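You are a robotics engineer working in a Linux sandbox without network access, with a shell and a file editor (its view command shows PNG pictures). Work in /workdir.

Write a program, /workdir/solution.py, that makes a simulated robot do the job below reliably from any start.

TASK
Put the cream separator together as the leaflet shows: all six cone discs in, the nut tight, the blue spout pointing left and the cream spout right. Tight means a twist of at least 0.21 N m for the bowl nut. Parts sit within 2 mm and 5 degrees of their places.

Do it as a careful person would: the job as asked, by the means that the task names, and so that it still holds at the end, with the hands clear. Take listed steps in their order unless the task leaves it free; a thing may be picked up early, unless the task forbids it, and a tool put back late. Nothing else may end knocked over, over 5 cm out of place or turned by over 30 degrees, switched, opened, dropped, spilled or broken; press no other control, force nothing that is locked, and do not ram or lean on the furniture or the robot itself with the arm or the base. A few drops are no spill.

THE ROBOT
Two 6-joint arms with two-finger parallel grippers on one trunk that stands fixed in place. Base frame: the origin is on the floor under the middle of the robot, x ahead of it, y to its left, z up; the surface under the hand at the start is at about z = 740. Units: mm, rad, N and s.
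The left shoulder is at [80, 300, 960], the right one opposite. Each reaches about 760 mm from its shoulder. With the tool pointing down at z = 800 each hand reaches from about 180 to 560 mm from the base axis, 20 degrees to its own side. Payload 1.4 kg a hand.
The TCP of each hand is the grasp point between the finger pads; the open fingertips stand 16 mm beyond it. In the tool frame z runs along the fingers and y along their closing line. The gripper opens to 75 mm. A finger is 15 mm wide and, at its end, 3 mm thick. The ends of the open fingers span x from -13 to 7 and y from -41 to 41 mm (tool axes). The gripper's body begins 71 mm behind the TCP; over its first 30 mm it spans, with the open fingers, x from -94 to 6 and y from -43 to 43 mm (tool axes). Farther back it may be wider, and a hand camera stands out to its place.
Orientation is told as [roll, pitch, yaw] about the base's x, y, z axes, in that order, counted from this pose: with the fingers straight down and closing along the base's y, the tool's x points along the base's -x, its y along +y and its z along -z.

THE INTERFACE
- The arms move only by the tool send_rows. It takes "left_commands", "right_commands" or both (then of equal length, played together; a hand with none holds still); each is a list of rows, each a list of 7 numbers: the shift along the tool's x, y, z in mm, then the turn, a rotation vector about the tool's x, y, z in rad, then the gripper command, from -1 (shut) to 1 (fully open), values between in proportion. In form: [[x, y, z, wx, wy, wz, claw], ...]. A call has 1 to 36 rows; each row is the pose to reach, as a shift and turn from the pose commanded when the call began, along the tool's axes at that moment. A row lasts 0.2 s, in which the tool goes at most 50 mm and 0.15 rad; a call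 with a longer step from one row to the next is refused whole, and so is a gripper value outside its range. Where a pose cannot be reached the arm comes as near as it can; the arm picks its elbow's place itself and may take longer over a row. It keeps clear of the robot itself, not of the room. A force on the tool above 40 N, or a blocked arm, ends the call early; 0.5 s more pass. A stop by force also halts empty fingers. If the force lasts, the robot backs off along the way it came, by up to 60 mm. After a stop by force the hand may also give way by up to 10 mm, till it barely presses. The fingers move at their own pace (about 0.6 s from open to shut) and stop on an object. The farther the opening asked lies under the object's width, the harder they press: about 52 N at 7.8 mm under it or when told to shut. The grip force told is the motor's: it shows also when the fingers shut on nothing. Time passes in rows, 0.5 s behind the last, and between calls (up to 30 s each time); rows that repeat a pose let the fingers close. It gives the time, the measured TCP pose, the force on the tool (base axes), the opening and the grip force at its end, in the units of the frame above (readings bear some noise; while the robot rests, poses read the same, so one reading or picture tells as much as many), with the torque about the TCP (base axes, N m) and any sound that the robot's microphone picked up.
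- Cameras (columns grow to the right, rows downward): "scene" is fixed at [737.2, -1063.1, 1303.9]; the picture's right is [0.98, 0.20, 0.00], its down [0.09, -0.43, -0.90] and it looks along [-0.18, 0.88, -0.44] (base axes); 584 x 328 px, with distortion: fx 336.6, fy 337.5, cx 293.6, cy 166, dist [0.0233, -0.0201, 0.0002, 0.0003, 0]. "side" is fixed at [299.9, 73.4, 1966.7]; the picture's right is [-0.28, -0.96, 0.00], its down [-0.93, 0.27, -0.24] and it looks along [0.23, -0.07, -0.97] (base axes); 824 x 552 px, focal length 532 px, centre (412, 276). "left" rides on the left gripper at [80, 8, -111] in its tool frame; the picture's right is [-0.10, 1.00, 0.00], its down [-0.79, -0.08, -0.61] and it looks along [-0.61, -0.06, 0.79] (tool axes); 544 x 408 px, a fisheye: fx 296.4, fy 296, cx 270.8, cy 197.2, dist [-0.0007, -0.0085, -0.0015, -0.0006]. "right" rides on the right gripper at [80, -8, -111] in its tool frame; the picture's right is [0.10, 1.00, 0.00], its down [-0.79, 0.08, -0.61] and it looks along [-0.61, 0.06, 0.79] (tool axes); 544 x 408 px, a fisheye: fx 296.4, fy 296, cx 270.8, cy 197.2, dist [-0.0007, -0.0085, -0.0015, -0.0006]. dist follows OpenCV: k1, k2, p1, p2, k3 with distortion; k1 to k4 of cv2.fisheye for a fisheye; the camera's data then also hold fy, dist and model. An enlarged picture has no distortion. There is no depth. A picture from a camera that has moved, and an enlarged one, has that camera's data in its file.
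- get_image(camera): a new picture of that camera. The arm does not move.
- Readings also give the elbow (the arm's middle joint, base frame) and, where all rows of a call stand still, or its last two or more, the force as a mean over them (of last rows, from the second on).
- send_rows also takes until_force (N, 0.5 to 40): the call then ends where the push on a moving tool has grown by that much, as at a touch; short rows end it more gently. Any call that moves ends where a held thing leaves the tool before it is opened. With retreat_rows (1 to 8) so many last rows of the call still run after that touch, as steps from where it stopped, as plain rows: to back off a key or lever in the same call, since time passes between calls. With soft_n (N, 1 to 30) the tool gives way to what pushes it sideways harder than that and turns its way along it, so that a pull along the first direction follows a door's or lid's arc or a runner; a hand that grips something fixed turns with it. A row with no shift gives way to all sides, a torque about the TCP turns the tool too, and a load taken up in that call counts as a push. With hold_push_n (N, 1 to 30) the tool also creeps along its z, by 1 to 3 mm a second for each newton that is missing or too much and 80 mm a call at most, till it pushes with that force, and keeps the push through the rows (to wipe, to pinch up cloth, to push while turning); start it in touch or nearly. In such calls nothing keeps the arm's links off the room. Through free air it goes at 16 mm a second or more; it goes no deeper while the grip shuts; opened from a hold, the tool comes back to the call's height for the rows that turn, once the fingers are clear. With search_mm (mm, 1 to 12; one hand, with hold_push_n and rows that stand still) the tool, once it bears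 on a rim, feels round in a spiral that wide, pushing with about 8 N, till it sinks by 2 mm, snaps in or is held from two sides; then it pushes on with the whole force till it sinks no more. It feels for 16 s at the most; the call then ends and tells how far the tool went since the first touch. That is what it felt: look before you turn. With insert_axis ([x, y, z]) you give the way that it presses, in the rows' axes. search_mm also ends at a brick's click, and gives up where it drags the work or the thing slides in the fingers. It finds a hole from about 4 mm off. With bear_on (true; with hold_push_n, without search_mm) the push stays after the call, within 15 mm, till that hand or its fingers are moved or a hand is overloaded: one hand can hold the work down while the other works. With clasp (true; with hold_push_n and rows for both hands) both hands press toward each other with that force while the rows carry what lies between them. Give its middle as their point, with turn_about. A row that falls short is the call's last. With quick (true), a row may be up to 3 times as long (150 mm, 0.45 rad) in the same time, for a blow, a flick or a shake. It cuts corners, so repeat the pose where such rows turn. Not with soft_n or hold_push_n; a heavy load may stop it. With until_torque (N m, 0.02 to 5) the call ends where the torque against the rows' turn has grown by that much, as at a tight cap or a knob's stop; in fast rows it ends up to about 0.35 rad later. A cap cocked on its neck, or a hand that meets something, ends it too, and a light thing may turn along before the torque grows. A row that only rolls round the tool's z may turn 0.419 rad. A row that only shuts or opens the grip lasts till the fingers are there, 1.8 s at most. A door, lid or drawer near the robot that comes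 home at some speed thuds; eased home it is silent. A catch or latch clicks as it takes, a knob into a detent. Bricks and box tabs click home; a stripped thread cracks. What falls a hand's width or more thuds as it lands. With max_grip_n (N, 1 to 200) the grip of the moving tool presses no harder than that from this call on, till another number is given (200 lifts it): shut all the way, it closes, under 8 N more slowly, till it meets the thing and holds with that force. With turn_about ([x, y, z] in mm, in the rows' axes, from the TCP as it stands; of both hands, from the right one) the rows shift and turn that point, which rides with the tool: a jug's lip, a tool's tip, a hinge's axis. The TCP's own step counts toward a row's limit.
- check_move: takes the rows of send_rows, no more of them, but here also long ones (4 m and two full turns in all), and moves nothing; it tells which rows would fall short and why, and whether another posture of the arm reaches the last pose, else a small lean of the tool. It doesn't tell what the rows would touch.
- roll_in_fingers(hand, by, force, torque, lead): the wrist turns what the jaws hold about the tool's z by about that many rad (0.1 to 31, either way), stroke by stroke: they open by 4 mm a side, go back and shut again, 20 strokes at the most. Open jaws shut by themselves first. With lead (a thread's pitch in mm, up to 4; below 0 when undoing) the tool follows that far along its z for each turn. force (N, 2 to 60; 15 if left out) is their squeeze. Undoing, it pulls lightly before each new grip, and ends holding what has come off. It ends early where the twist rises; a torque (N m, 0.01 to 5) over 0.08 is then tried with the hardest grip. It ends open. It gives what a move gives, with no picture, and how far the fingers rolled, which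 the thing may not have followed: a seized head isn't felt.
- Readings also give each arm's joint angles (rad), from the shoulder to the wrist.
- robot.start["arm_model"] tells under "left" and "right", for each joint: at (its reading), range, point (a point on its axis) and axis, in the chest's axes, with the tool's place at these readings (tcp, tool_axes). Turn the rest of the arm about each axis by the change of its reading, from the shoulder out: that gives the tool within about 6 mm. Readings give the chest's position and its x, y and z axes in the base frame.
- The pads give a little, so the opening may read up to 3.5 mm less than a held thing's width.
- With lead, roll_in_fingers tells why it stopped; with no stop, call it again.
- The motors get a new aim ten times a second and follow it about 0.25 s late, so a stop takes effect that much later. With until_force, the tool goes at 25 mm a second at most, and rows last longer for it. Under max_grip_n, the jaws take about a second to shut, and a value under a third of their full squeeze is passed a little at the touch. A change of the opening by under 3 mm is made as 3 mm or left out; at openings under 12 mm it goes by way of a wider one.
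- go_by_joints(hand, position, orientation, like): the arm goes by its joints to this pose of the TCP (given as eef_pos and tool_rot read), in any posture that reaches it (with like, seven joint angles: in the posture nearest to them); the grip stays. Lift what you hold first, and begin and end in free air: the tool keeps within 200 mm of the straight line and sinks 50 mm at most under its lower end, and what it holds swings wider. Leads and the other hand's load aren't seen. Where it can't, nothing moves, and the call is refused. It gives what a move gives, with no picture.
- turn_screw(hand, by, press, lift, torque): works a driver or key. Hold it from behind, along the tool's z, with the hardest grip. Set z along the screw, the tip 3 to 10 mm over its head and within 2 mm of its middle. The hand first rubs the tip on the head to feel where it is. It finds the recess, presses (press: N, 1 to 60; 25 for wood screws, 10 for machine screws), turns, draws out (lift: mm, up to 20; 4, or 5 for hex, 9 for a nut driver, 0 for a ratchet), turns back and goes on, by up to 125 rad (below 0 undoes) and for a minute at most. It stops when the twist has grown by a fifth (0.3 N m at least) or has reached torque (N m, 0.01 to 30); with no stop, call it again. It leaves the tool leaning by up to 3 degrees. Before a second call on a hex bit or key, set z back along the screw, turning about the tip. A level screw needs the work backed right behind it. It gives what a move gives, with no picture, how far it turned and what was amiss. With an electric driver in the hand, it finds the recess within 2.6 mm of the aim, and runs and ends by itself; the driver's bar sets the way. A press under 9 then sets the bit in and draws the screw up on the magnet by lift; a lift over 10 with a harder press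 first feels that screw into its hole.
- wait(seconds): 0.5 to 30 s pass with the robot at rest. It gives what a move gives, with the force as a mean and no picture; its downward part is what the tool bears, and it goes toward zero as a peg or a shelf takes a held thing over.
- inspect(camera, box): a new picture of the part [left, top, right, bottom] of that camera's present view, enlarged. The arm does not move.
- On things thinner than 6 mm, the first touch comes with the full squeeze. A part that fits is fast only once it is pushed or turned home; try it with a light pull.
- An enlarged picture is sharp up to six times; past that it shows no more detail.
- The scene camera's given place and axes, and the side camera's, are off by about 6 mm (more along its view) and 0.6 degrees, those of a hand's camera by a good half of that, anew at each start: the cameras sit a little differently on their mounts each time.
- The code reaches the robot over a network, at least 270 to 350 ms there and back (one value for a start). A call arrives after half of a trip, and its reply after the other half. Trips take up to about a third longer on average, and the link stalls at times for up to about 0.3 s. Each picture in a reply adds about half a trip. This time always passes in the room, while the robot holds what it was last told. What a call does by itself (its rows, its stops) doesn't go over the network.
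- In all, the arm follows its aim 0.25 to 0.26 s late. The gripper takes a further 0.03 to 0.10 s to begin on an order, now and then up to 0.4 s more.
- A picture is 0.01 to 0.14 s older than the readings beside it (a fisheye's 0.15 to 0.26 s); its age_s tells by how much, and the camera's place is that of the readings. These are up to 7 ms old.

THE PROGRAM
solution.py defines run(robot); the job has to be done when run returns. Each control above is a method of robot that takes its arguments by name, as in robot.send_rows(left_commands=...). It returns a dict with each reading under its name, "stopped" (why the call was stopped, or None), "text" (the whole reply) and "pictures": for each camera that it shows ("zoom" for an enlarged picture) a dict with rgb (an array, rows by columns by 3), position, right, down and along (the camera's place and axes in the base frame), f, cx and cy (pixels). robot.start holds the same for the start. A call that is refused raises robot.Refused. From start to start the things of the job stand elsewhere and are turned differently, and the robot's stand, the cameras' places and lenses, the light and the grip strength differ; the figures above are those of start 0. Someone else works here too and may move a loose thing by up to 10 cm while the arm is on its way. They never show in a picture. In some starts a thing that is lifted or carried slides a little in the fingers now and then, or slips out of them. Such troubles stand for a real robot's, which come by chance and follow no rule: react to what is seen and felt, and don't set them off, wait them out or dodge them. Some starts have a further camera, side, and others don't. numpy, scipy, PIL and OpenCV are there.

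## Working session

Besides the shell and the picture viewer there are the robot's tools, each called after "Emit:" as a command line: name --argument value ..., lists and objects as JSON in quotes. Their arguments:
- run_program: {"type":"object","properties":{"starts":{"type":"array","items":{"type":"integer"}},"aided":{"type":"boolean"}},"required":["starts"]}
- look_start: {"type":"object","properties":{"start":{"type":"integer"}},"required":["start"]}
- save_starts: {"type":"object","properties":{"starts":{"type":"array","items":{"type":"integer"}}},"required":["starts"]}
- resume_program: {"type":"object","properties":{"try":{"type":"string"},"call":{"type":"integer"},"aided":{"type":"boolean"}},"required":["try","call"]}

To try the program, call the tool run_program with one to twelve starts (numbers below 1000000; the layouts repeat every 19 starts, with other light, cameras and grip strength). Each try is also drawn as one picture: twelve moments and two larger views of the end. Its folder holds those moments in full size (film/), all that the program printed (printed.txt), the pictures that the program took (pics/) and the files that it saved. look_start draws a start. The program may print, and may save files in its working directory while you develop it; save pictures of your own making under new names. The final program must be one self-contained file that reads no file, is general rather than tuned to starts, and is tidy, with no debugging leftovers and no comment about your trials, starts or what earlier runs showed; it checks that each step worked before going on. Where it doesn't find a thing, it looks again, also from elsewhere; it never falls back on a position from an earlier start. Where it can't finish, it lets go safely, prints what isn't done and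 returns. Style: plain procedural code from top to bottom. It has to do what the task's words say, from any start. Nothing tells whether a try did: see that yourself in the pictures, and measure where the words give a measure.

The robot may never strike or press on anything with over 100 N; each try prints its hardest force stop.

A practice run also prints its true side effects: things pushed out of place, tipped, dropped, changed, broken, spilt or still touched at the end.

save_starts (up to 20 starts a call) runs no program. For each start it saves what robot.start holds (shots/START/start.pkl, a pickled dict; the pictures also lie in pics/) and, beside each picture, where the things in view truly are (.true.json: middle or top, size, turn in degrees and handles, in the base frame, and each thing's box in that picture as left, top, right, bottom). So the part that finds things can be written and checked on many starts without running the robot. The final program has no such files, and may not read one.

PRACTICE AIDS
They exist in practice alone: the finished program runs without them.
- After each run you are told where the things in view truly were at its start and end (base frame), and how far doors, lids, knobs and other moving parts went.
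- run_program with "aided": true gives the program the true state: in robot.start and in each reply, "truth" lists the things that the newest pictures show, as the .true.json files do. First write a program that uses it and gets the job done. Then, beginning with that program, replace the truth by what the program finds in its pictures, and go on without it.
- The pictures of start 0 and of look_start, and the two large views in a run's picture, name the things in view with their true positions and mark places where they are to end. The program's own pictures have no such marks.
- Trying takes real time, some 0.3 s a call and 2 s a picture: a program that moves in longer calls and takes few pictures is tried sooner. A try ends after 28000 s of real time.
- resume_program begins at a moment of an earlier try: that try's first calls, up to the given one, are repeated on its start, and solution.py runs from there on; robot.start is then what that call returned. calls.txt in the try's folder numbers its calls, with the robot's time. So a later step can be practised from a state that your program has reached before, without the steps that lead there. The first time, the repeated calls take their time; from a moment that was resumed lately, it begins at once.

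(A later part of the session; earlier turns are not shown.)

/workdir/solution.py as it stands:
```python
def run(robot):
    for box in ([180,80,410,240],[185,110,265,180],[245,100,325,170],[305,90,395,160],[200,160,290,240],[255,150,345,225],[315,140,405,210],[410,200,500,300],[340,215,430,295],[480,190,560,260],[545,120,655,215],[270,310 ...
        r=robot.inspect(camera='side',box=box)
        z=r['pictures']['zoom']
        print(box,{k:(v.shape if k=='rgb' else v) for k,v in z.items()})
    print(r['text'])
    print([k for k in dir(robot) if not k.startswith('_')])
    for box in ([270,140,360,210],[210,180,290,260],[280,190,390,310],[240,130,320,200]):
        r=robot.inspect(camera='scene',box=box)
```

```bash
cd /workdir; cat > /tmp/a.py <<'E'
import pickle, numpy as np, cv2, os
from PIL import Image
S=sorted(int(x) for x in os.listdir('shots'))
for s in S[19:]:
    P=pickle.load(open(f'shots/{s}/start.pkl','rb'))['pictures']
    print(s,s%19,'scene',P['scene']['position'].round(),P['scene']['f'],P['scene']['rgb'].shape[:2],'side',(P['side']['position'].round(),P['side']['f']) if 'side' in P else None)
for cam,sz,cols in (('scene',(350,197),5),):
    ims=[]
    for s in S[19:59]:
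        st=pickle.load(open(f'shots/{s}/start.pkl','rb'))
        im=cv2.resize(st['pictures'][cam]['rgb'],sz,interpolation=cv2.INTER_AREA)
        cv2.putText(im,str(s),(5,20),0,0.7,(255,255,0),2)
        ims.append(im)
    while len(ims)%cols: ims.append(ims[0]*0)
    Image.fromarray(np.vstack([np.hstack(ims[i:i+cols]) for i in range(0,len(ims),cols)])).save(f'tmp/m_{cam}.png')
E
python3 /tmp/a.py
```

```text
19 0 scene [  170. -1059.  1259.] 353.2 (328, 584) side (array([ 889., -797., 1638.]), 543.0)
20 1 scene [  590. -1130.  1253.] 352.8 (328, 584) side (array([ 159.,  356., 1813.]), 729.5)
21 2 scene [  720. -1407.  1422.] 437.3 (328, 584) side (array([ -561., -1084.,  2038.]), 758.3)
22 3 scene [ 882. -947. 1275.] 384.4 (328, 584) side (array([-782., -969., 1862.]), 758.3)
23 4 scene [  743. -1385.  1374.] 437.3 (328, 584) side (array([ 169., -628., 1745.]), 664.2)
24 5 scene [ 886. -944. 1257.] 350.3 (328, 584) side (array([  78., -535., 1761.]), 597.5)
25 6 scene [  732. -1094.  1312.] 350.6 (328, 584) side (array([ 143., -631., 1843.]), 530.0)
26 7 scene [  813. -1004.  1315.] 357.6 (328, 584) side (array([ 273., -746., 1708.]), 617.4)
27 8 scene [  641. -1485.  1350.] 437.3 (328, 584) side (array([  98., -611., 1820.]), 587.6)
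28 9 scene [    5. -1720.  1592.] 437.3 (328, 584) side (array([ 863., -766., 1700.]), 592.9)
29 10 scene [ 920. -895. 1239.] 363.2 (328, 584) side (array([  60., -528., 1713.]), 642.9)
30 11 scene [  816. -1824.  1432.] 437.3 (328, 584) side (array([ 125., -253., 1969.]), 758.3)
31 12 scene [ -327. -2100.  1672.] 437.3 (328, 584) side (array([ 228., -629., 1835.]), 512.6)
32 13 scene [-116.  753. 1148.] 437.3 (328, 584) side (array([ 198., -684., 1670.]), 602.9)
33 14 scene [  782. -1144.  1225.] 401.9 (328, 584) side (array([ 188.,  -76., 2026.]), 709.0)
34 15 scene [ 870. -872. 1353.] 335.6 (328, 584) side (array([ 107., -501., 1725.]), 607.3)
35 16 scene [  844. -1067.  1343.] 335.7 (328, 584) side (array([  -46., -1548.,  1916.]), 758.3)
36 17 scene [  22.  -24. 1487.] 245.8 (328, 584) side (array([  862., -1054.,  1504.]), 594.4)
37 18 scene [  656. -1100.  1244.] 376.0 (328, 584) side (array([-171., -744., 2034.]), 758.3)
38 0 scene [  32.  -10. 1495.] 277.7 (328, 584) side (array([ 850., -783., 1674.]), 528.1)
39 1 scene [  769. -1112.  1227.] 364.6 (328, 584) side (array([ 184., -695., 1774.]), 556.7)
40 2 scene [  17.  -15. 1480.] 227.1 (328, 584) side (array([ 681., -928., 1589.]), 537.2)
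41 3 scene [ 718. -981. 1340.] 363.4 (328, 584) side (array([-493., -748., 2319.]), 758.3)
42 4 scene [  742. -1049.  1256.] 336.5 (328, 584) side (array([ 252., -232., 1922.]), 657.9)
43 5 scene [  694. -1360.  1272.] 437.3 (328, 584) side (array([ 200., -568., 1796.]), 549.7)
44 6 scene [  731. -1117.  1233.] 361.3 (328, 584) side (array([ -38., -888., 2038.]), 726.9)
45 7 scene [  116. -1297.  1456.] 437.3 (328, 584) side (array([ 883., -756., 1660.]), 555.5)
46 8 scene [-151. -903. 1260.] 383.5 (328, 584) side (array([ 867., -766., 1743.]), 522.3)
47 9 scene [  787. -1086.  1190.] 384.7 (328, 584) side (array([ 212.,  -89., 1984.]), 694.9)
48 10 scene [  686. -1301.  1336.] 437.3 (328, 584) side (array([-404., -775., 2269.]), 758.3)
49 11 scene [  869. -1381.  1434.] 437.3 (328, 584) side (array([ -92., -712., 2118.]), 758.3)
50 12 scene [  840. -1008.  1370.] 347.5 (328, 584) side (array([ 116., -881., 1525.]), 566.5)
51 13 scene [ 874. -916. 1299.] 333.8 (328, 584) side (array([-170., -789., 1863.]), 758.3)
52 14 scene [  880. -1081.  1316.] 388.4 (328, 584) side (array([ -529., -1188.,  2109.]), 758.3)
53 15 scene [ 692. -938. 1323.] 337.4 (328, 584) side (array([-303., -946., 2187.]), 758.3)
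54 16 scene [  744. -1109.  1304.] 342.3 (328, 584) side (array([ 201., -692., 1787.]), 564.4)
55 17 scene [  686. -1202.  1310.] 340.2 (328, 584) side (array([ 244.,  450., 1719.]), 584.1)
56 18 scene [  702. -1373.  1519.] 437.3 (328, 584) side (array([  70., -536., 1841.]), 588.6)
57 0 scene [    2. -1345.  1391.] 437.3 (328, 584) side (array([ 851., -872., 1577.]), 562.9)
58 1 scene [  755. -1098.  1286.] 357.2 (328, 584) side (array([  36., -820., 2073.]), 736.9)
1001 13 scene [ 546. -995. 1249.] 353.1 (328, 584) side (array([  74.,  720., 2040.]), 758.3)
20345 15 scene [ 906. -886. 1281.] 346.3 (328, 584) side (array([ 111., -473., 1744.]), 605.4)
31337 6 scene [  716. -1112.  1263.] 355.5 (328, 584) side (array([ 132., -313., 1965.]), 573.5)
40404 10 scene [  897. -1192.  1523.] 437.3 (328, 584) side (array([ 125., -488., 1778.]), 607.5)
55555 18 scene [  764. -1093.  1176.] 393.5 (328, 584) side (array([ -157., -1118.,  2317.]), 758.3)
67890 3 scene [  901. -1241.  1529.] 437.3 (328, 584) side (array([-418., -890., 2286.]), 758.3)
100000 3 scene [  910. -1669.  1569.] 437.3 (328, 584) side (array([-197., -699., 2012.]), 758.3)
123456 13 scene [ 661. -942. 1376.] 320.3 (328, 584) side (array([ 237.,  770., 1558.]), 555.8)
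234567 12 scene [ -110. -1735.  1278.] 437.3 (328, 584) side (array([  40., -718., 2140.]), 685.2)
250000 17 scene [-164. -989. 1271.] 409.1 (328, 584) side (array([ 340.,  470., 1725.]), 724.4)
345678 11 scene [  830. -1040.  1336.] 355.7 (328, 584) side (array([  68., -659., 1786.]), 580.3)
456789 10 scene [  659. -1285.  1401.] 437.3 (328, 584) side (array([-494., -901., 2106.]), 758.3)
500000 15 scene [ 744. -944. 1274.] 344.0 (328, 584) side (array([ -74., -675., 1972.]), 758.3)
567890 18 scene [  811. -1058.  1262.] 370.4 (328, 584) side (array([ -218., -1171.,  2242.]), 758.3)
678901 12 scene [  802. -1062.  1243.] 355.8 (328, 584) side (array([   80., -1080.,  1859.]), 753.1)
777777 12 scene [  609. -1102.  1208.] 349.6 (328, 584) side (array([ -870., -1415.,  2237.]), 758.3)
789012 18 scene [  926. -1025.  1218.] 385.7 (328, 584) side (array([  60., -266., 2309.]), 758.3)
890123 11 scene [  834. -1018.  1385.] 349.4 (328, 584) side (array([  61.,  400., 1814.]), 580.2)
901234 7 scene [ 764. -995. 1373.] 347.3 (328, 584) side (array([ 238., -686., 1746.]), 605.1)
999999 10 scene [ 813. -914. 1301.] 344.9 (328, 584) side (array([  39., -612., 2104.]), 758.3)
```

View /workdir/tmp/m_scene.png

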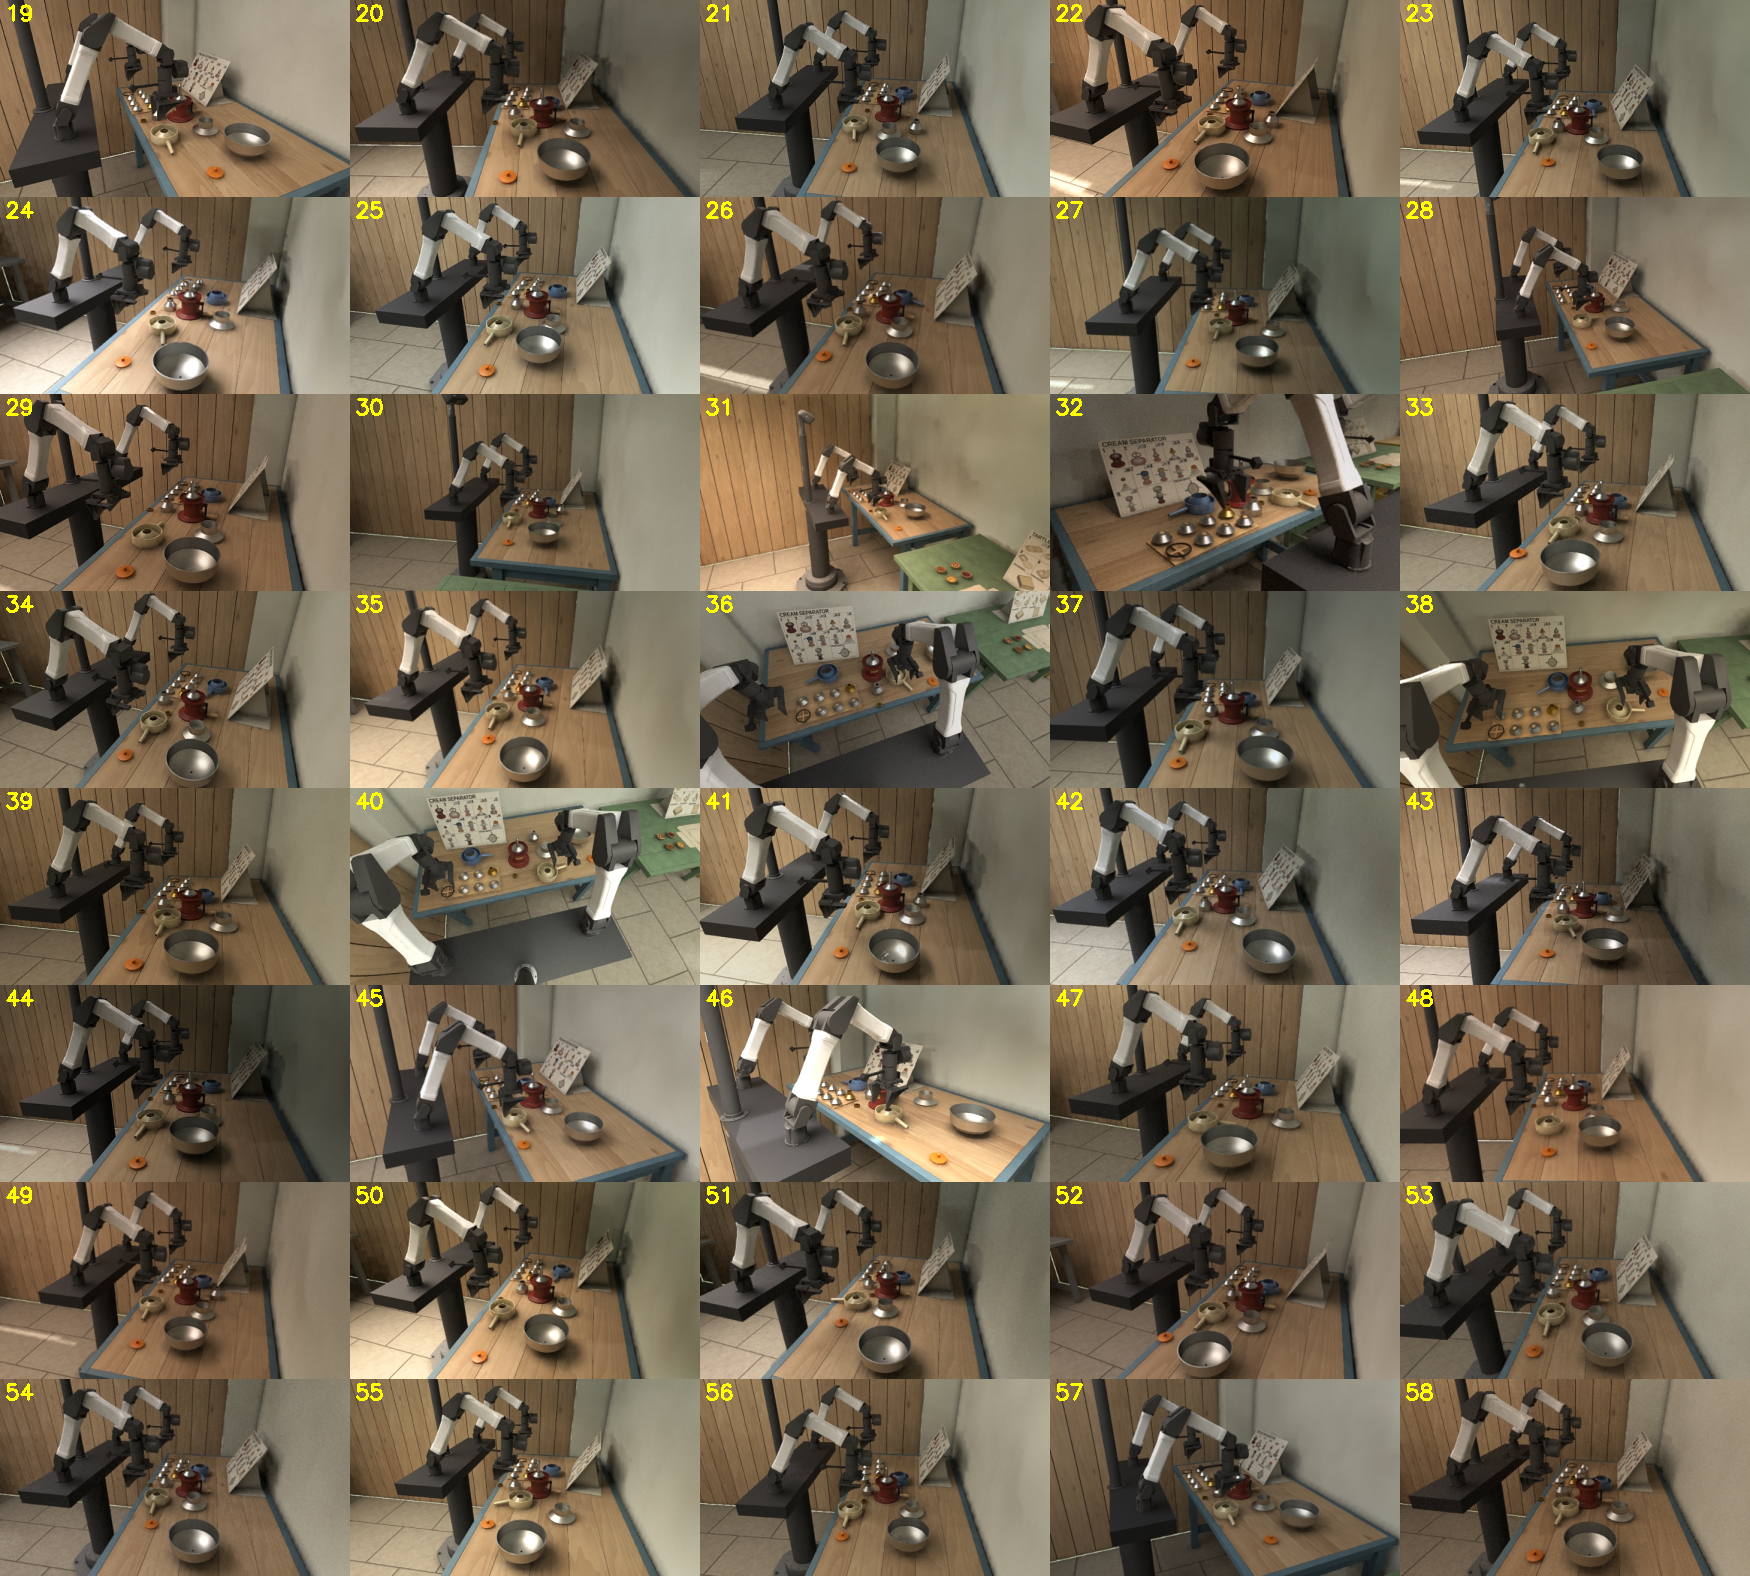

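```bash
cd /workdir; mkdir -p dev; cat > dev/base.py <<'E'
import pickle, json, glob, os, numpy as np, cv2
from PIL import Image
def loadpic(path):
    p=json.load(open(path.replace('.png','.json')))
    for k in ('position','right','down','along','dist'):
        if k in p: p[k]=np.array(p[k],float)
    p['rgb']=np.array(Image.open(path).convert('RGB'))
    return p
def start(s): return pickle.load(open(f'/workdir/shots/{s}/start.pkl','rb'))
def truth(s):
    seen={}
    for f in glob.glob(f'/workdir/shots/{s}/pics/*.true.json'):
        for t in json.load(open(f))['things']: seen[(t['name'],tuple(t['centre']))]=t
    return list(seen.values())
STARTS=sorted(int(x) for x in os.listdir('/workdir/shots'))
def camR(p):
    R=np.array([p['right'],p['down'],p['along']],float).T
    u,s,vt=np.linalg.svd(R); return u@vt
def proj(p,X,R=None,t=None):
    R=camR(p) if R is None else R; t=p['position'] if t is None else t
    c=(np.asarray(X,float)-t)@R
    fy=p.get('fy',p['f']); m=p.get('model')
    if m=='fisheye':
        r=np.hypot(c[...,0],c[...,1])+1e-12; th=np.arctan2(r,c[...,2]); k=p['dist']; t2=th*th
        s=th*(1+t2*(k[0]+t2*(k[1]+t2*(k[2]+t2*k[3]))))/r; x=c[...,0]*s; y=c[...,1]*s
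    else:
        x=c[...,0]/c[...,2]; y=c[...,1]/c[...,2]
        if m=='radial':
            k1,k2,p1,p2,k3=p['dist']; r2=x*x+y*y; g=1+r2*(k1+r2*(k2+r2*k3))
            x,y=x*g+2*p1*x*y+p2*(r2+2*x*x), y*g+p1*(r2+2*y*y)+2*p2*x*y
    return np.stack([p['f']*x+p['cx'],fy*y+p['cy']],-1)
def ray(p,uv):
    uv=np.asarray(uv,float); x=(uv[...,0]-p['cx'])/p['f']; y=(uv[...,1]-p['cy'])/p.get('fy',p['f']); m=p.get('model')
    if m=='fisheye':
        d=np.hypot(x,y)+1e-12; th=d.copy(); k=p['dist']
        for _ in range(8):
            t2=th*th; th=d/(1+t2*(k[0]+t2*(k[1]+t2*(k[2]+t2*k[3]))))
        c=np.stack([x/d*np.sin(th),y/d*np.sin(th),np.cos(th)],-1)
    else:
        if m=='radial':
            k1,k2,p1,p2,k3=p['dist']; x0,y0=x,y
            for _ in range(8):
                r2=x*x+y*y; g=1+r2*(k1+r2*(k2+r2*k3))
                x,y=(x0-2*p1*x*y-p2*(r2+2*x*x))/g,(y0-p1*(r2+2*y*y)-2*p2*x*y)/g
        c=np.stack([x,y,np.ones_like(x)],-1); c/=np.linalg.norm(c,axis=-1,keepdims=True)
    return c@camR(p).T
def onz(p,uv,z):
    d=ray(p,uv); return p['position']+d*((z-p['position'][2])/d[...,2])[...,None]
def montage(ims,cols,path=None):
    ims=list(ims)
    h=max(i.shape[0] for i in ims); w=max(i.shape[1] for i in ims)
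    ims=[np.pad(i,((0,h-i.shape[0]),(0,w-i.shape[1]),(0,0))) for i in ims]
    while len(ims)%cols: ims.append(ims[0]*0)
    m=np.vstack([np.hstack(ims[i:i+cols]) for i in range(0,len(ims),cols)])
    if path: Image.fromarray(m).save(path)
    return m
E
cat > /tmp/a.py <<'E'
import sys; sys.path.insert(0,'/workdir/dev')
from base import *
res={}
for s in STARTS:
    P=start(s)['pictures']
    for c in ('scene','side'):
        p=P[c]; im=p['rgb'].astype(float)+1
        m=((im[...,0]>2.0*im[...,1])&(im[...,2]>0.62*im[...,1])&(im[...,0]>25)).astype(np.uint8)
        m=cv2.morphologyEx(m,cv2.MORPH_OPEN,np.ones((2,2)))
        m=cv2.morphologyEx(m,cv2.MORPH_CLOSE,np.ones((5,5)))
        n,l,st,ce=cv2.connectedComponentsWithStats(m)
        if n<2: continue
        i=1+np.argmax(st[1:,4]); ys,xs=np.nonzero(l==i)
        h=cv2.convexHull(np.c_[xs,ys]); M=cv2.moments(h)
        if M['m00']<10: continue
        X=onz(p,[M['m10']/M['m00'],M['m01']/M['m00']],782)
        a=M['m00']*(np.linalg.norm(X-p['position'])/p['f'])**2
        if a>13000: res.setdefault(s%19,[]).append(X[:2])
for k in sorted(res):
    X=np.median(res[k],0); T={t['name']:t for t in truth(k)}
    pb=T['peg board']
    print(k,len(res[k]),X.round(),np.median(np.abs(res[k]-X),0).round(),'rL',np.hypot(*(X-[60,300])).round(),'rR',np.hypot(*(X-[60,-300])).round(), 'board rel',(np.array(pb['centre'][:2])-X).round(),pb['yaw'])
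E
python3 /tmp/a.py
```

```text
0 5 [ 597. -104.] [1. 8.] rL 672.0 rR 572.0 board rel [-158.  295.] -91.0
1 3 [ 650. -152.] [1. 0.] rL 743.0 rR 609.0 board rel [-140.  317.] -96.0
2 5 [592. -97.] [3. 4.] rL 664.0 rR 569.0 board rel [-106.  312.] -93.0
3 4 [606.  15.] [7. 8.] rL 616.0 rR 630.0 board rel [-143.  219.] -86.0
4 3 [ 608. -100.] [1. 5.] rL 678.0 rR 583.0 board rel [-143.  292.] -97.0
5 3 [592.   2.] [1. 4.] rL 610.0 rR 612.0 board rel [-118.  329.] -91.0
6 3 [591. -97.] [1. 7.] rL 663.0 rR 568.0 board rel [-104.  305.] -97.0
7 6 [645. -38.] [8. 2.] rL 676.0 rR 641.0 board rel [-154.  244.] -92.0
9 4 [ 601. -101.] [3. 2.] rL 673.0 rR 576.0 board rel [-156.  293.] -92.0
10 10 [644.  54.] [4. 5.] rL 633.0 rR 683.0 board rel [-142.  275.] -90.0
11 7 [599. -96.] [ 3. 10.] rL 669.0 rR 576.0 board rel [-137.  304.] -95.0
12 7 [653. -41.] [6. 8.] rL 684.0 rR 647.0 board rel [-159.  285.] -89.0
13 6 [650.  66.] [9. 8.] rL 635.0 rR 694.0 board rel [-150.  262.] -87.0
14 4 [595. -99.] [ 6. 10.] rL 667.0 rR 571.0 board rel [-146.  301.] -88.0
15 7 [644. -46.] [ 4. 12.] rL 679.0 rR 637.0 board rel [-135.  273.] -93.0
16 2 [ 650. -100.] [ 1. 19.] rL 713.0 rR 623.0 board rel [-146.  283.] -90.0
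17 6 [ 602. -203.] [3. 4.] rL 739.0 rR 550.0 board rel [-131.  300.] -91.0
18 7 [ 599. -108.] [ 5. 16.] rL 676.0 rR 572.0 board rel [-125.  319.] -84.0
```

```bash
cd /workdir; cat > /tmp/a.py <<'E'
import sys; sys.path.insert(0,'/workdir/dev')
from base import *
from scipy.spatial.transform import Rotation as Rot
np.set_printoptions(precision=3,suppress=True,linewidth=160)
def fk(m,q):
    R=np.eye(3); t=np.zeros(3); pts=[];axs=[]
    for i in range(7):
        a=np.array(m['axis'][i]); p=np.array(m['point'][i])
        pts.append(R@p+t); axs.append(R@a)
        if np.linalg.norm(a)==0: continue
        r=Rot.from_rotvec(a/np.linalg.norm(a)*(q[i]-m['at'][i])).as_matrix()
        t=R@(p-r@p)+t; R=R@r
    return R@m['tcp']+t, R@np.array(m['tool_axes']).T,np.array(pts),np.array(axs)
for s in (0,7,18):
    st=start(s)
    for h in ('left','right'):
        m=st['arm_model'][h]
        p,R,pts,axs=fk(m,[0,0,0,0,0,np.pi/2,0])
        print(s,h,p,R.round(3).tolist()); 
        if s==0: print(np.c_[pts,axs])
E
python3 /tmp/a.py
cat > solution.py <<'E'
import time, numpy as np
def run(robot):
    t=time.time()
    r=robot.send_rows(right_commands=[[0,0,-20*i,0,0,0,1] for i in range(1,4)])
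    print(time.time()-t, r.keys(), r['pictures'].keys()); print(r['text'])
    t=time.time()
    r=robot.wait(seconds=1)
    print(time.time()-t, r.keys(), r['pictures'].keys()); print(r['text'])
    t=time.time()
    r=robot.get_image(camera='right')
    print(time.time()-t, r.keys(), r['pictures'].keys()); print(r['text'])
    t=time.time()
    r=robot.inspect(camera='right',box=[200,140,340,260])
    print(time.time()-t, r.keys(), r['pictures'].keys()); print(r['text']); print({k:v for k,v in r['pictures']['zoom'].items() if k!='rgb'})
    r=robot.inspect(camera='right',box=[0,0,544,408])
    print(r['text']); print({k:v for k,v in r['pictures']['zoom'].items() if k!='rgb'})
    r=robot.inspect(camera='right',box=[50,50,150,150])
    print(r['text']); print({k:v for k,v in r['pictures']['zoom'].items() if k!='rgb'})
    r=robot.check_move(right_commands=[[-300,0,0,0,0,0,1]])
    print(r)
    r=robot.go_by_joints(hand='right',position=[600,-300,950],orientation=[0,-0.9,0])
    print(r['text'])
    r=robot.wait(seconds=2)
    print(r['text'])
    for i in range(6):
        r=robot.send_rows(right_commands=[[0,1,0,0,0,0,1]])
        print(r['right_eef_pos'],r['right_tool_rot'],r['right_joint angles'],r['right_ft_force'])
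    for i in range(6):
        r=robot.send_rows(right_commands=[[0,-1,0,0,0,0,1]])
        print(r['right_eef_pos'],r['right_tool_rot'],r['right_joint angles'],r['right_ft_force'])
    for i in range(6):
        r=robot.send_rows(right_commands=[[-1,0,0,0,0,0,1]])
        print(r['right_eef_pos'],r['right_tool_rot'],r['right_joint angles'],r['right_ft_force'])
    for i in range(6):
        r=robot.send_rows(right_commands=[[1,0,0,0,0,0,1]])
        print(r['right_eef_pos'],r['right_tool_rot'],r['right_joint angles'],r['right_ft_force'])
    r=robot.get_image(camera='right')
    r=robot.get_image(camera='scene')
    import os,sys
    print(sys.version, os.cpu_count(), np.__version__)
    t=time.time(); a=np.random.rand(1000,1000); b=a@a; print(time.time()-t)
E

```

```text
0 left [ 64.004 300.068 749.27 ] [[1.0, -0.0, -0.0], [-0.0, 1.0, 0.0], [0.0, -0.0, 1.0]]
[[ 60.    300.    -40.9     0.      0.     -1.   ]
 [ 80.    299.972   0.      0.      1.      0.   ]
 [ 80.    299.972   0.      0.      0.      0.   ]
 [ 80.041 300.006 263.992   0.      1.      0.   ]
 [ 20.004 299.967 508.925   0.      1.     -0.   ]
 [-19.497 300.012 582.913  -1.      0.     -0.   ]
 [ 20.012 299.976 618.227   0.     -0.     -1.   ]]
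0 right [  64.013 -299.968  749.181] [[1.0, -0.0, -0.0], [0.0, 1.0, 0.0], [0.0, -0.0, 1.0]]
[[  60.    -300.     -40.9      0.       0.       1.   ]
 [  80.    -299.93     0.      -0.       1.       0.   ]
 [  80.    -299.93     0.       0.       0.       0.   ]
 [  80.042 -300.026  263.992   -0.       1.       0.   ]
 [  20.036 -300.009  508.899   -0.       1.       0.   ]
 [ -19.512 -299.978  582.927    1.       0.       0.   ]
 [  20.015 -299.97   618.203   -0.       0.       1.   ]]
7 left [ 63.943 299.992 749.29 ] [[1.0, 0.0, 0.0], [-0.0, 1.0, -0.0], [-0.0, 0.0, 1.0]]
7 right [  63.917 -299.967  749.388] [[1.0, 0.0, -0.0], [0.0, 1.0, -0.0], [0.0, 0.0, 1.0]]
18 left [ 64.084 300.038 749.247] [[1.0, -0.0, 0.0], [0.0, 1.0, 0.0], [-0.0, -0.0, 1.0]]
18 right [  63.985 -299.962  749.312] [[1.0, 0.0, -0.0], [-0.0, 1.0, -0.0], [0.0, -0.0, 1.0]]
```

Emit:
run_program --starts '[0]'

```text
start 0: the program ran to its end; ended at 36 s after 35 calls; force stops 0; side effects: none; picture: runs/007_start0/film.png
truly, at the start (base frame, mm): sealing ring middle [395.0, 323.0, 762.0], turned -91.0 degrees; cone disc middle [394.0, 235.0, 769.0], turned -91.0 degrees; cone disc middle [393.0, 147.0, 769.0], turned -91.0 degrees; cone disc middle [392.0, 59.0, 769.0], turned -91.0 degrees; cone disc middle [485.0, 322.0, 769.0], turned -91.0 degrees; cone disc middle [484.0, 234.0, 769.0], turned -91.0 degrees; cone disc middle [483.0, 146.0, 769.0], turned -91.0 degrees; necked disc middle [482.0, 58.0, 778.0], turned -91.0 degrees; bowl hood middle [479.0, -68.0, 773.0], turned -83.0 degrees; milk spout middle [646.0, 53.0, 770.0], turned 117.0 degrees; cream spout middle [436.0, -312.0, 761.0], turned -96.0 degrees; float chamber middle [648.0, -283.0, 768.0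], turned 103.0 degrees; float middle [526.0, -559.0, 752.0], turned -35.0 degrees; milk can middle [707.0, -496.0, 783.0], turned -154.0 degrees; bowl nut middle [395.0, -79.0, 746.0], turned -22.0 degrees; peg board middle [439.0, 191.0, 760.0], turned -91.0 degrees
truly, at the end (base frame, mm): sealing ring middle [395.0, 323.0, 762.0], turned -91.0 degrees; cone disc middle [394.0, 235.0, 769.0], turned -91.0 degrees; cone disc middle [393.0, 147.0, 769.0], turned -91.0 degrees; cone disc middle [392.0, 59.0, 769.0], turned -91.0 degrees; cone disc middle [485.0, 322.0, 769.0], turned -91.0 degrees; cone disc middle [484.0, 234.0, 769.0], turned -91.0 degrees; cone disc middle [483.0, 146.0, 769.0], turned -91.0 degrees; necked disc middle [482.0, 58.0, 778.0], turned -91.0 degrees; bowl hood middle [479.0, -68.0, 773.0], turned -83.0 degrees; milk spout middle [646.0, 53.0, 770.0], turned 117.0 degrees; cream spout middle [436.0, -312.0, 761.0], turned -96.0 degrees; float chamber middle [648.0, -283.0, 768.0], turned 103.0 degrees; float middle [526.0, -559.0, 752.0], turned -35.0 degrees; milk can middle [707.0, -496.0, 783.0], turned -154.0 degrees; bowl nut middle [395.0, -79.0, 746.0], turned -22.0 degrees; peg board middle [439.0, 191.0, 760.0], turned -91.0 degrees
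, 952.0] [-0.002, -0.904, 0.005] [0.003, 0.449, 0.0, 1.614, 0.176, 1.573, 0.0] [1.1, -0.1, 0.7]
[600.2, -297.1, 951.9] [-0.003, -0.904, 0.005] [0.007, 0.449, 0.0, 1.614, 0.176, 1.574, 0.0] [0.8, -1.3, 0.3]
[600.0, -296.1, 952.0] [-0.003, -0.904, 0.005] [0.009, 0.449, 0.0, 1.614, 0.176, 1.576, 0.002] [-1.1, -0.5, 0.6]
[600.2, -295.0, 951.9] [-0.004, -0.904, 0.007] [0.012, 0.449, 0.0, 1.614, 0.176, 1.578, 0.003] [-0.1, -0.6, -0.6]
[600.2, -295.3, 951.9] [-0.003, -0.903, 0.005] [0.01, 0.449, 0.0, 1.614, 0.176, 1.578, 0.003] [-0.7, -0.6, 0.5]
[600.4, -296.3, 951.8] [-0.001, -0.903, 0.003] [0.009, 0.449, 0.0, 1.614, 0.176, 1.576, 0.002] [-3.4, 0.2, 0.6]
[600.3, -296.3, 951.8] [-0.003, -0.903, 0.003] [0.009, 0.449, 0.0, 1.614, 0.176, 1.576, 0.003] [-0.8, -0.1, 0.7]
[600.2, -297.4, 952.1] [-0.002, -0.902, 0.002] [0.007, 0.449, 0.0, 1.614, 0.176, 1.576, 0.002] [-0.7, -0.1, 0.5]
[600.2, -298.2, 951.9] [-0.002, -0.902, 0.002] [0.005, 0.449, 0.0, 1.614, 0.176, 1.576, 0.002] [1.0, 0.1, 0.2]
[600.2, -298.2, 951.9] [-0.002, -0.902, 0.002] [0.005, 0.449, 0.0, 1.614, 0.176, 1.576, 0.002] [0.3, 0.2, 0.6]
[600.2, -299.4, 951.7] [-0.002, -0.902, 0.0] [0.002, 0.449, 0.0, 1.614, 0.176, 1.574, 0.002] [-1.0, -0.2, -0.1]
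[600.9, -299.3, 953.2] [-0.002, -0.904, 0.0] [0.002, 0.449, 0.0, 1.609, 0.18, 1.574, 0.002] [4.1, 0.4, -0.3]
[601.0, -299.4, 953.6] [-0.002, -0.904, 0.0] [0.002, 0.449, 0.0, 1.607, 0.182, 1.574, 0.002] [-1.6, 0.8, -1.2]
[601.9, -299.3, 955.2] [-0.002, -0.906, 0.0] [0.002, 0.45, 0.0, 1.6, 0.185, 1.574, 0.002] [-1.8, -0.4, -0.5]
[602.4, -299.4, 955.5] [-0.002, -0.906, 0.0] [0.002, 0.452, 0.0, 1.593, 0.19, 1.574, 0.002] [-2.1, 0.6, 0.2]
[603.7, -299.4, 956.3] [-0.002, -0.906, 0.0] [0.002, 0.456, 0.0, 1.587, 0.194, 1.574, 0.002] [-3.0, -0.1, -0.5]
[603.7, -299.5, 956.4] [-0.002, -0.906, 0.0] [0.002, 0.456, 0.0, 1.587, 0.194, 1.574, 0.002] [-2.7, 1.2, -0.9]
[603.0, -298.6, 955.8] [-0.004, -0.904, 0.002] [0.003, 0.454, 0.0, 1.59, 0.194, 1.576, 0.002] [4.0, -0.2, 2.3]
[602.5, -299.4, 954.5] [-0.002, -0.902, 0.0] [0.002, 0.454, 0.0, 1.593, 0.192, 1.574, 0.002] [0.7, -0.1, 0.4]
[601.0, -299.4, 951.5] [-0.004, -0.897, 0.0] [0.002, 0.454, 0.0, 1.602, 0.187, 1.574, 0.0] [1.3, 1.0, -0.4]
[600.9, -299.4, 951.4] [-0.002, -0.897, 0.0] [0.002, 0.454, 0.0, 1.604, 0.187, 1.574, 0.0] [1.4, 0.5, 0.4]
[599.9, -299.6, 949.1] [-0.003, -0.895, 0.0] [0.002, 0.454, 0.0, 1.611, 0.18, 1.574, 0.0] [2.6, 1.0, -0.4]
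3.13.15 (main, Aug  5 2026, 12:25:43) [GCC 15.3.0] 2 2.3.5
0.06371283531188965
```

```bash
cd /workdir; cut -c1-900 runs/007_start0/printed.txt | head -150 | grep -v "^left_\|^chest"; ls runs/007_start0/pics; cat runs/007_start0/calls.txt | head -16
```

```text
0.6444919109344482 dict_keys(['stopped', 'text', 'clock', 'left_eef_pos', 'left_tool_rot', 'left_ft_force', 'left_ft_torque', 'left_grip_width', 'left_gripper_force', 'left_joint angles', 'left_elbow', 'right_eef_pos', 'right_tool_rot', 'right_ft_force', 'right_ft_torque', 'right_grip_width', 'right_gripper_force', 'right_joint angles', 'right_elbow', "right joints allow a turn about the tool's z of", 'chest position', 'chest axes', 'pictures']) dict_keys([])
clock: 1.3
right_eef_pos: [395.4, -299.2, 940.4]
right_tool_rot: [0.014, 0.009, 0.0]
right_ft_force: [-4.2, -0.6, -3.3]
right_ft_torque: [0.0, -0.04, -0.02]
right_grip_width: 74.9
right_gripper_force: 0.1
right_joint angles: [-0.003, 0.429, 0.0, 1.461, 1.26, 1.557, -0.003]
right_elbow: [190.1, -300.1, 1199.9]
right joints allow a turn about the tool's z of: [2.094, -2.094]
0.7918932437896729 dict_keys(['stopped', 'text', 'clock', 'left_eef_pos', 'left_tool_rot', 'left_ft_force', 'left_mean force', 'left_ft_torque', 'left_grip_width', 'left_gripper_force', 'left_joint angles', 'left_elbow', 'right_eef_pos', 'right_tool_rot', 'right_ft_force', 'right_mean force', 'right_ft_torque', 'right_grip_width', 'right_gripper_force', 'right_joint angles', 'right_elbow', 'chest position', 'chest axes', 'pictures']) dict_keys([])
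clock: 3.1
right_eef_pos: [396.0, -299.8, 940.9]
right_tool_rot: [0.014, 0.007, -0.002]
right_ft_force: [-0.1, 0.3, -1.4]
right_mean force: [-0.37, 0.17, -1.22]
right_ft_torque: [0.02, -0.04, -0.04]
right_grip_width: 74.9
right_gripper_force: 0.1
right_joint angles: [-0.005, 0.429, 0.0, 1.457, 1.262, 1.557, -0.003]
right_elbow: [189.9, -300.8, 1199.9]
1.1120035648345947 dict_keys(['stopped', 'text', 'taken', 'pictures']) dict_keys(['right'])
taken
1.350950002670288 dict_keys(['stopped', 'text', '3.75 times; it has an f, cx and cy of its own', 'pictures']) dict_keys(['zoom'])
3.75 times; it has an f, cx and cy of its own
{'position': array([ 315.3, -309.4, 1052. ]), 'right': array([-0.0966,  0.9952,  0.0142]), 'down': array([0.7912, 0.0682, 0.6078]), 'along': array([ 0.6039,  0.07  , -0.7939]), 'f': 1112.0, 'cx': 275.0, 'cy': 260.6, 'age_s': 0.21}
0.43 times; it has an f, cx and cy of its own
{'position': array([ 315.3, -309.4, 1052. ]), 'right': array([-0.0966,  0.9952,  0.0142]), 'down': array([0.7911, 0.0682, 0.6079]), 'along': array([ 0.604 ,  0.07  , -0.7939]), 'f': 126.8, 'cx': 271.8, 'cy': 271.8, 'age_s': 0.202}
2.98 times; it has an f, cx and cy of its own
{'position': array([ 315.3, -309.5, 1052. ]), 'right': array([-0.0966,  0.9952,  0.0142]), 'down': array([0.7911, 0.0682, 0.6079]), 'along': array([ 0.604 ,  0.0699, -0.7938]), 'f': 882.4, 'cx': 928.5, 'cy': 657.1, 'age_s': 0.196}
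{'stopped': None, 'text': 'right hand would fall short: row 1 (row 1: joint 4 at its end (1 is at the shoulder); short by 212.0 mm and 0.0 rad; no clear posture reaches the last pose from here)', 'right hand would fall short': 'row 1 (row 1: joint 4 at its end (1 is at the shoulder); short by 212.0 mm and 0.0 rad; no clear posture reaches the last pose from here)', 'pictures': {}}
clock: 6.8
right_eef_pos: [600.7, -300.5, 953.1]
right_tool_rot: [0.002, -0.906, 0.0]
right_ft_force: [4.4, -0.4, 1.0]
right_ft_torque: [0.04, 0.07, -0.02]
right_grip_width: 74.9
right_gripper_force: 0.1
right_joint angles: [-0.002, 0.449, 0.0, 1.611, 0.176, 1.567, -0.002]
right_elbow: [194.2, -299.9, 1197.9]
clock: 9.6
right_eef_pos: [600.7, -300.6, 953.0]
right_tool_rot: [0.002, -0.906, 0.0]
right_ft_force: [0.7, -0.4, 0.8]
right_mean force: [0.76, -0.3, 0.87]
right_ft_torque: [0.02, 0.06, 0.02]
right_grip_width: 74.9
right_gripper_force: 0.1
right_joint angles: [-0.002, 0.449, 0.0, 1.611, 0.176, 1.567, -0.002]
right_elbow: [194.2, -299.9, 1197.9]
[600.7, -301.0, 952.8] [0.0, -0.906, 0.0] [-0.002, 0.447, 0.0, 1.613, 0.176, 1.569, -0.002] [6.9, 1.0, 1.2]
[600.3, -298.9, 951.8] [0.0, -0.904, 0.002] [0.002, 0.449, 0.0, 1.613, 0.176, 1.571, 0.0] [-0.5, -0.5, 1.1]
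[600.5, -298.2, 952.0] [-0.002, -0.904, 0.005] [0.003, 0.449, 0.0, 1.614, 0.176, 1.573, 0.0] [1.1, -0.1, 0.7]
[600.2, -297.1, 951.9] [-0.003, -0.904, 0.005] [0.007, 0.449, 0.0, 1.614, 0.176, 1.574, 0.0] [0.8, -1.3, 0.3]
[600.0, -296.1, 952.0] [-0.003, -0.904, 0.005] [0.009, 0.449, 0.0, 1.614, 0.176, 1.576, 0.002] [-1.1, -0.5, 0.6]
[600.2, -295.0, 951.9] [-0.004, -0.904, 0.007] [0.012, 0.449, 0.0, 1.614, 0.176, 1.578, 0.003] [-0.1, -0.6, -0.6]
[600.2, -295.3, 951.9] [-0.003, -0.903, 0.005] [0.01, 0.449, 0.0, 1.614, 0.176, 1.578, 0.003] [-0.7, -0.6, 0.5]
[600.4, -296.3, 951.8] [-0.001, -0.903, 0.003] [0.009, 0.449, 0.0, 1.614, 0.176, 1.576, 0.002] [-3.4, 0.2, 0.6]
[600.3, -296.3, 951.8] [-0.003, -0.903, 0.003] [0.009, 0.449, 0.0, 1.614, 0.176, 1.576, 0.003] [-0.8, -0.1, 0.7]
[600.2, -297.4, 952.1] [-0.002, -0.902, 0.002] [0.007, 0.449, 0.0, 1.614, 0.176, 1.576, 0.002] [-0.7, -0.1, 0.5]
[600.2, -298.2, 951.9] [-0.002, -0.902, 0.002] [0.005, 0.449, 0.0, 1.614, 0.176, 1.576, 0.002] [1.0, 0.1, 0.2]
[600.2, -298.2, 951.9] [-0.002, -0.902, 0.002] [0.005, 0.449, 0.0, 1.614, 0.176, 1.576, 0.002] [0.3, 0.2, 0.6]
[600.2, -299.4, 951.7] [-0.002, -0.902, 0.0] [0.002, 0.449, 0.0, 1.614, 0.176, 1.574, 0.002] [-1.0, -0.2, -0.1]
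[600.9, -299.3, 953.2] [-0.002, -0.904, 0.0] [0.002, 0.449, 0.0, 1.609, 0.18, 1.574, 0.002] [4.1, 0.4, -0.3]
[601.0, -299.4, 953.6] [-0.002, -0.904, 0.0] [0.002, 0.449, 0.0, 1.607, 0.182, 1.574, 0.002] [-1.6, 0.8, -1.2]
[601.9, -299.3, 955.2] [-0.002, -0.906, 0.0] [0.002, 0.45, 0.0, 1.6, 0.185, 1.574, 0.002] [-1.8, -0.4, -0.5]
[602.4, -299.4, 955.5] [-0.002, -0.906, 0.0] [0.002, 0.452, 0.0, 1.593, 0.19, 1.574, 0.002] [-2.1, 0.6, 0.2]
[603.7, -299.4, 956.3] [-0.002, -0.906, 0.0] [0.002, 0.456, 0.0, 1.587, 0.194, 1.574, 0.002] [-3.0, -0.1, -0.5]
[603.7, -299.5, 956.4] [-0.002, -0.906, 0.0] [0.002, 0.456, 0.0, 1.587, 0.194, 1.574, 0.002] [-2.7, 1.2, -0.9]
[603.0, -298.6, 955.8] [-0.004, -0.904, 0.002] [0.003, 0.454, 0.0, 1.59, 0.194, 1.576, 0.002] [4.0, -0.2, 2.3]
[602.5, -299.4, 954.5] [-0.002, -0.902, 0.0] [0.002, 0.454, 0.0, 1.593, 0.192, 1.574, 0.002] [0.7, -0.1, 0.4]
[601.0, -299.4, 951.5] [-0.004, -0.897, 0.0] [0.002, 0.454, 0.0, 1.602, 0.187, 1.574, 0.0] [1.3, 1.0, -0.4]
[600.9, -299.4, 951.4] [-0.002, -0.897, 0.0] [0.002, 0.454, 0.0, 1.604, 0.187, 1.574, 0.0] [1.4, 0.5, 0.4]
[599.9, -299.6, 949.1] [-0.003, -0.895, 0.0] [0.002, 0.454, 0.0, 1.611, 0.18, 1.574, 0.0] [2.6, 1.0, -0.4]
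3.13.15 (main, Aug  5 2026, 12:25:43) [GCC 15.3.0] 2 2.3.5
0.06371283531188965
000_left.json
000_left.png
000_right.json
000_right.png
000_scene.json
000_scene.png
000_side.json
000_side.png
003_right.json
003_right.png
004_zoom.json
004_zoom.png
005_zoom.json
005_zoom.png
006_zoom.json
006_zoom.png
040_right.json
040_right.png
041_scene.json
041_scene.png
1 1.3 s send_rows
2 3.1 s wait
3 3.5 s get_image
4 4.0 s inspect
5 4.5 s inspect
6 4.9 s inspect
7 5.4 s check_move
8 6.8 s go_by_joints
9 9.6 s wait
10 10.6 s send_rows
11 11.7 s send_rows
12 12.8 s send_rows
13 13.8 s send_rows
14 14.8 s send_rows
15 15.9 s send_rows
16 17.0 s send_rows
```

```bash
cd /workdir; cat > dev/kin.py <<'E'
import numpy as np
from scipy.spatial.transform import Rotation as Rot
SIDE={'left':1.0,'right':-1.0}
def rv(v): return Rot.from_rotvec(v).as_matrix()
def vr(R): return Rot.from_matrix(R).as_rotvec()
def Rx(a): c,s=np.cos(a),np.sin(a); return np.array([[1,0,0],[0,c,-s],[0,s,c]])
def Ry(a): c,s=np.cos(a),np.sin(a); return np.array([[c,0,s],[0,1,0],[-s,0,c]])
def Rz(a): c,s=np.cos(a),np.sin(a); return np.array([[c,-s,0],[s,c,0],[0,0,1]])
DOWN=np.diag([-1.,1,-1])
def tool(tilt,heading,roll=0.0):
    return Rz(heading)@Ry(-tilt)@DOWN@Rz(roll)
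def rpy2R(e): return Rot.from_euler('xyz',e).as_matrix()@DOWN
def R2rpy(R): return Rot.from_matrix(R@DOWN).as_euler('xyz')
L1=264.0; L2=np.hypot(60,245); A2=np.arctan2(-60,245)
def fk6(hand,j):
    """j: heading, shoulder, elbow, pitch, yaw, roll"""
    H=Rz(j[0]); p=np.array([60,300*SIDE[hand],960.])+H@[20,0,0]
    p=p+H@Ry(j[1])@[0,0,264]; p=p+H@Ry(j[1]+j[2])@[-60,0,245]
    R=H@Ry(j[1]+j[2]+j[3]); p=p+R@[0,0,74]; R=R@Rx(j[4])@Rz(j[5])
    return p+R@[44,0,166.3],R
def q2j(hand,q):
    s=-SIDE[hand]; return np.array([s*q[0],q[1],q[3],q[4],s*(q[5]-np.pi/2),s*q[6]])
def ik6(hand,p,R):
    W=p-R@[44,0,166.3]; d=W-[60,300*SIDE[hand],960]; h=np.arctan2(d[1],d[0]); M=Rz(-h)@R
    a=-np.arcsin(np.clip(M[1,2],-1,1)); ph=np.arctan2(M[0,2],M[2,2])%(2*np.pi); b=np.arctan2(M[1,0],M[1,1])
    u=np.hypot(d[0],d[1])-20-74*np.sin(ph); w=d[2]-74*np.cos(ph); D=np.hypot(u,w)
    c=(D*D-L1*L1-L2*L2)/(2*L1*L2); e=np.arccos(np.clip(c,-1,1))
    j1=np.arctan2(u,w)-np.arctan2(L2*np.sin(e),L1+L2*np.cos(e)); j2=e-A2
    j=np.array([h,j1,j2,ph-j1-j2,a,b])
    return j,L1+L2-D
LO=np.array([-2.5,-1.53,0.04,-1.53,-1.53,-2.05]); HI=np.array([2.5,2.05,3.05,1.53,1.53,2.05])
def reach(hand,p,R,m=6,jm=0.06):
    j,s=ik6(hand,p,R); return s>m and np.all(j>LO+jm) and np.all(j<HI-jm)
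E
cat > dev/mv.py <<'E'
import pickle
S={}
LOG=[]
def take(r):
    for h in ('left','right'):
        if h+'_eef_pos' in r:
            S[h]=dict(p=np.array(r[h+'_eef_pos'],float),R=rpy2R(r[h+'_tool_rot']),q=r.get(h+'_joint angles'),w=r[h+'_grip_width'],f=np.array(r[h+'_ft_force']),t=np.array(r[h+'_ft_torque']),gf=r[h+'_gripper_force'],g=S.get(h,{}).get('g',1.0))
    return r
def goto(robot,h,p,R=None,g=None,v=30,w=0.12,hold=1,**kw):
    s=S[h]; R=s['R'] if R is None else R; g=s['g'] if g is None else g; s['g']=g
    d=s['R'].T@(np.array(p,float)-s['p']); a=vr(s['R'].T@R)
    n=int(max(1,np.ceil(np.linalg.norm(d)/v),np.ceil(np.linalg.norm(a)/w)))
    rows=[list(d*k/n)+list(a*k/n)+[g] for k in range(1,n+1)]; rows+=[rows[-1]]*hold
    r=take(robot.send_rows(**{h+'_commands':[[float(x) for x in r] for r in rows]},**kw))
    if r['stopped']: print('STOPPED',r['stopped'])
    return r
def shot(robot,cam,box=None,tag=''):
    r=robot.inspect(camera=cam,box=[int(b) for b in box]) if box is not None else robot.get_image(camera=cam)
    p=dict(list(r['pictures'].values())[0]); p['cam']=cam; p['tag']=tag; p['state']={h:dict(S[h]) for h in S}; p['truth']=r.get('truth')
    LOG.append(p); return p
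def dump(): pickle.dump(LOG,open('log.pkl','wb'))
E
cat > dev/t1.py <<'E'
D=np.radians
def zoom_at(robot,cam,X,mm,tag=''):
    p=robot.start['pictures'][cam] if cam in('scene','side') else None
    c=proj(p,X); r=mm*p['f']/np.linalg.norm(X-p['position'])
    return shot(robot,cam,[c[0]-r,c[1]-r*0.6,c[0]+r,c[1]+r*0.6],tag)
def run(robot):
    take(robot.start)
    B=np.array([597,-104,0.])
    goto(robot,'right',[450,-300,1000],tool(D(50),0))
    for cam in('scene','side'): zoom_at(robot,cam,S['right']['p']-S['right']['R'][:,2]*80,230,'grip')
    goto(robot,'right',[450,-300,1000],tool(D(90),D(0)))
    for cam in('scene','side'): zoom_at(robot,cam,S['right']['p']-S['right']['R'][:,2]*80,230,'grip')
    shot(robot,'right',tag='fingers'); shot(robot,'right',[150,120,400,330])
    for g in (0.5,0,-0.5,-1):
        goto(robot,'right',S['right']['p'],g=g,hold=4); shot(robot,'right',tag='fingers')
    shot(robot,'right',[200,140,340,260])
    for cam in('scene','side'): zoom_at(robot,cam,S['right']['p']-S['right']['R'][:,2]*20,100,'grip')
    goto(robot,'right',[450,-300,1000],tool(D(90),D(60)),g=1)
    for cam in('scene','side'): zoom_at(robot,cam,S['right']['p']-S['right']['R'][:,2]*80,230,'grip')
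    hd=D(22); u=np.array([np.cos(hd),np.sin(hd),0])
    for back,z,th in ((100,980,35),(100,930,45),(100,880,52),(0,945,50)):
        goto(robot,'right',B-u*back+[0,0,z],tool(D(th),hd)); shot(robot,'right',tag='base'); shot(robot,'right',[180,100,360,300],'base')
    goto(robot,'right',B-u*150+[0,0,980],tool(D(40),hd))
    goto(robot,'right',[400,-400,980],tool(D(30),0))
    goto(robot,'left',[400,235,900],tool(D(45),0))
    for P in ([340,235,800],[330,235,770],[330,323,770],[330,323,800]):
        goto(robot,'left',P,tool(D(45),0)); shot(robot,'left',tag='board'); shot(robot,'left',[180,100,360,260],'board')
    goto(robot,'left',[330,300,900],tool(D(45),0))
    dump()
E
cat > dev/mk.sh <<'E'
#!/bin/bash
cd /workdir/dev
( sed -n '/^def camR/,/^def montage/p' base.py | sed '$d' > /tmp/camfn.py; cat kin.py /tmp/camfn.py mv.py "$@" ) > /workdir/solution.py
E
chmod +x dev/mk.sh; dev/mk.sh t1.py; python3 -c "
import sys; sys.path.insert(0,'dev')
from base import *; from kin import *
st=start(0)
for h in SIDE:
    j=q2j(h,st[h+'_joint angles']); p,R=fk6(h,j); print(p,R2rpy(R),st[h+'_eef_pos'],st[h+'_tool_rot'],ik6(h,p,R)[0]-j)
print(R2rpy(tool(0.9,0)))
"
```

```text
[395.61247678 301.66859281 884.67541937] [ 0.00518443  0.00642293 -0.00100002] [395.8, 301.6, 884.8] [0.005, 0.006, -0.002] [-3.38271078e-17 -2.77555756e-16  6.66133815e-16 -8.88178420e-16
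  8.67361738e-19 -3.38271078e-17]
[ 396.77534693 -298.84805022  883.44989595] [ 1.37974866e-02  3.65956972e-04 -2.85303409e-07] [396.9, -299.0, 883.8] [0.014, 0.0, 0.0] [ 6.20163643e-17  1.66533454e-16  2.22044605e-16 -6.66133815e-16
 -1.73472348e-18  6.15826834e-17]
[ 0.  -0.9  0. ]
```

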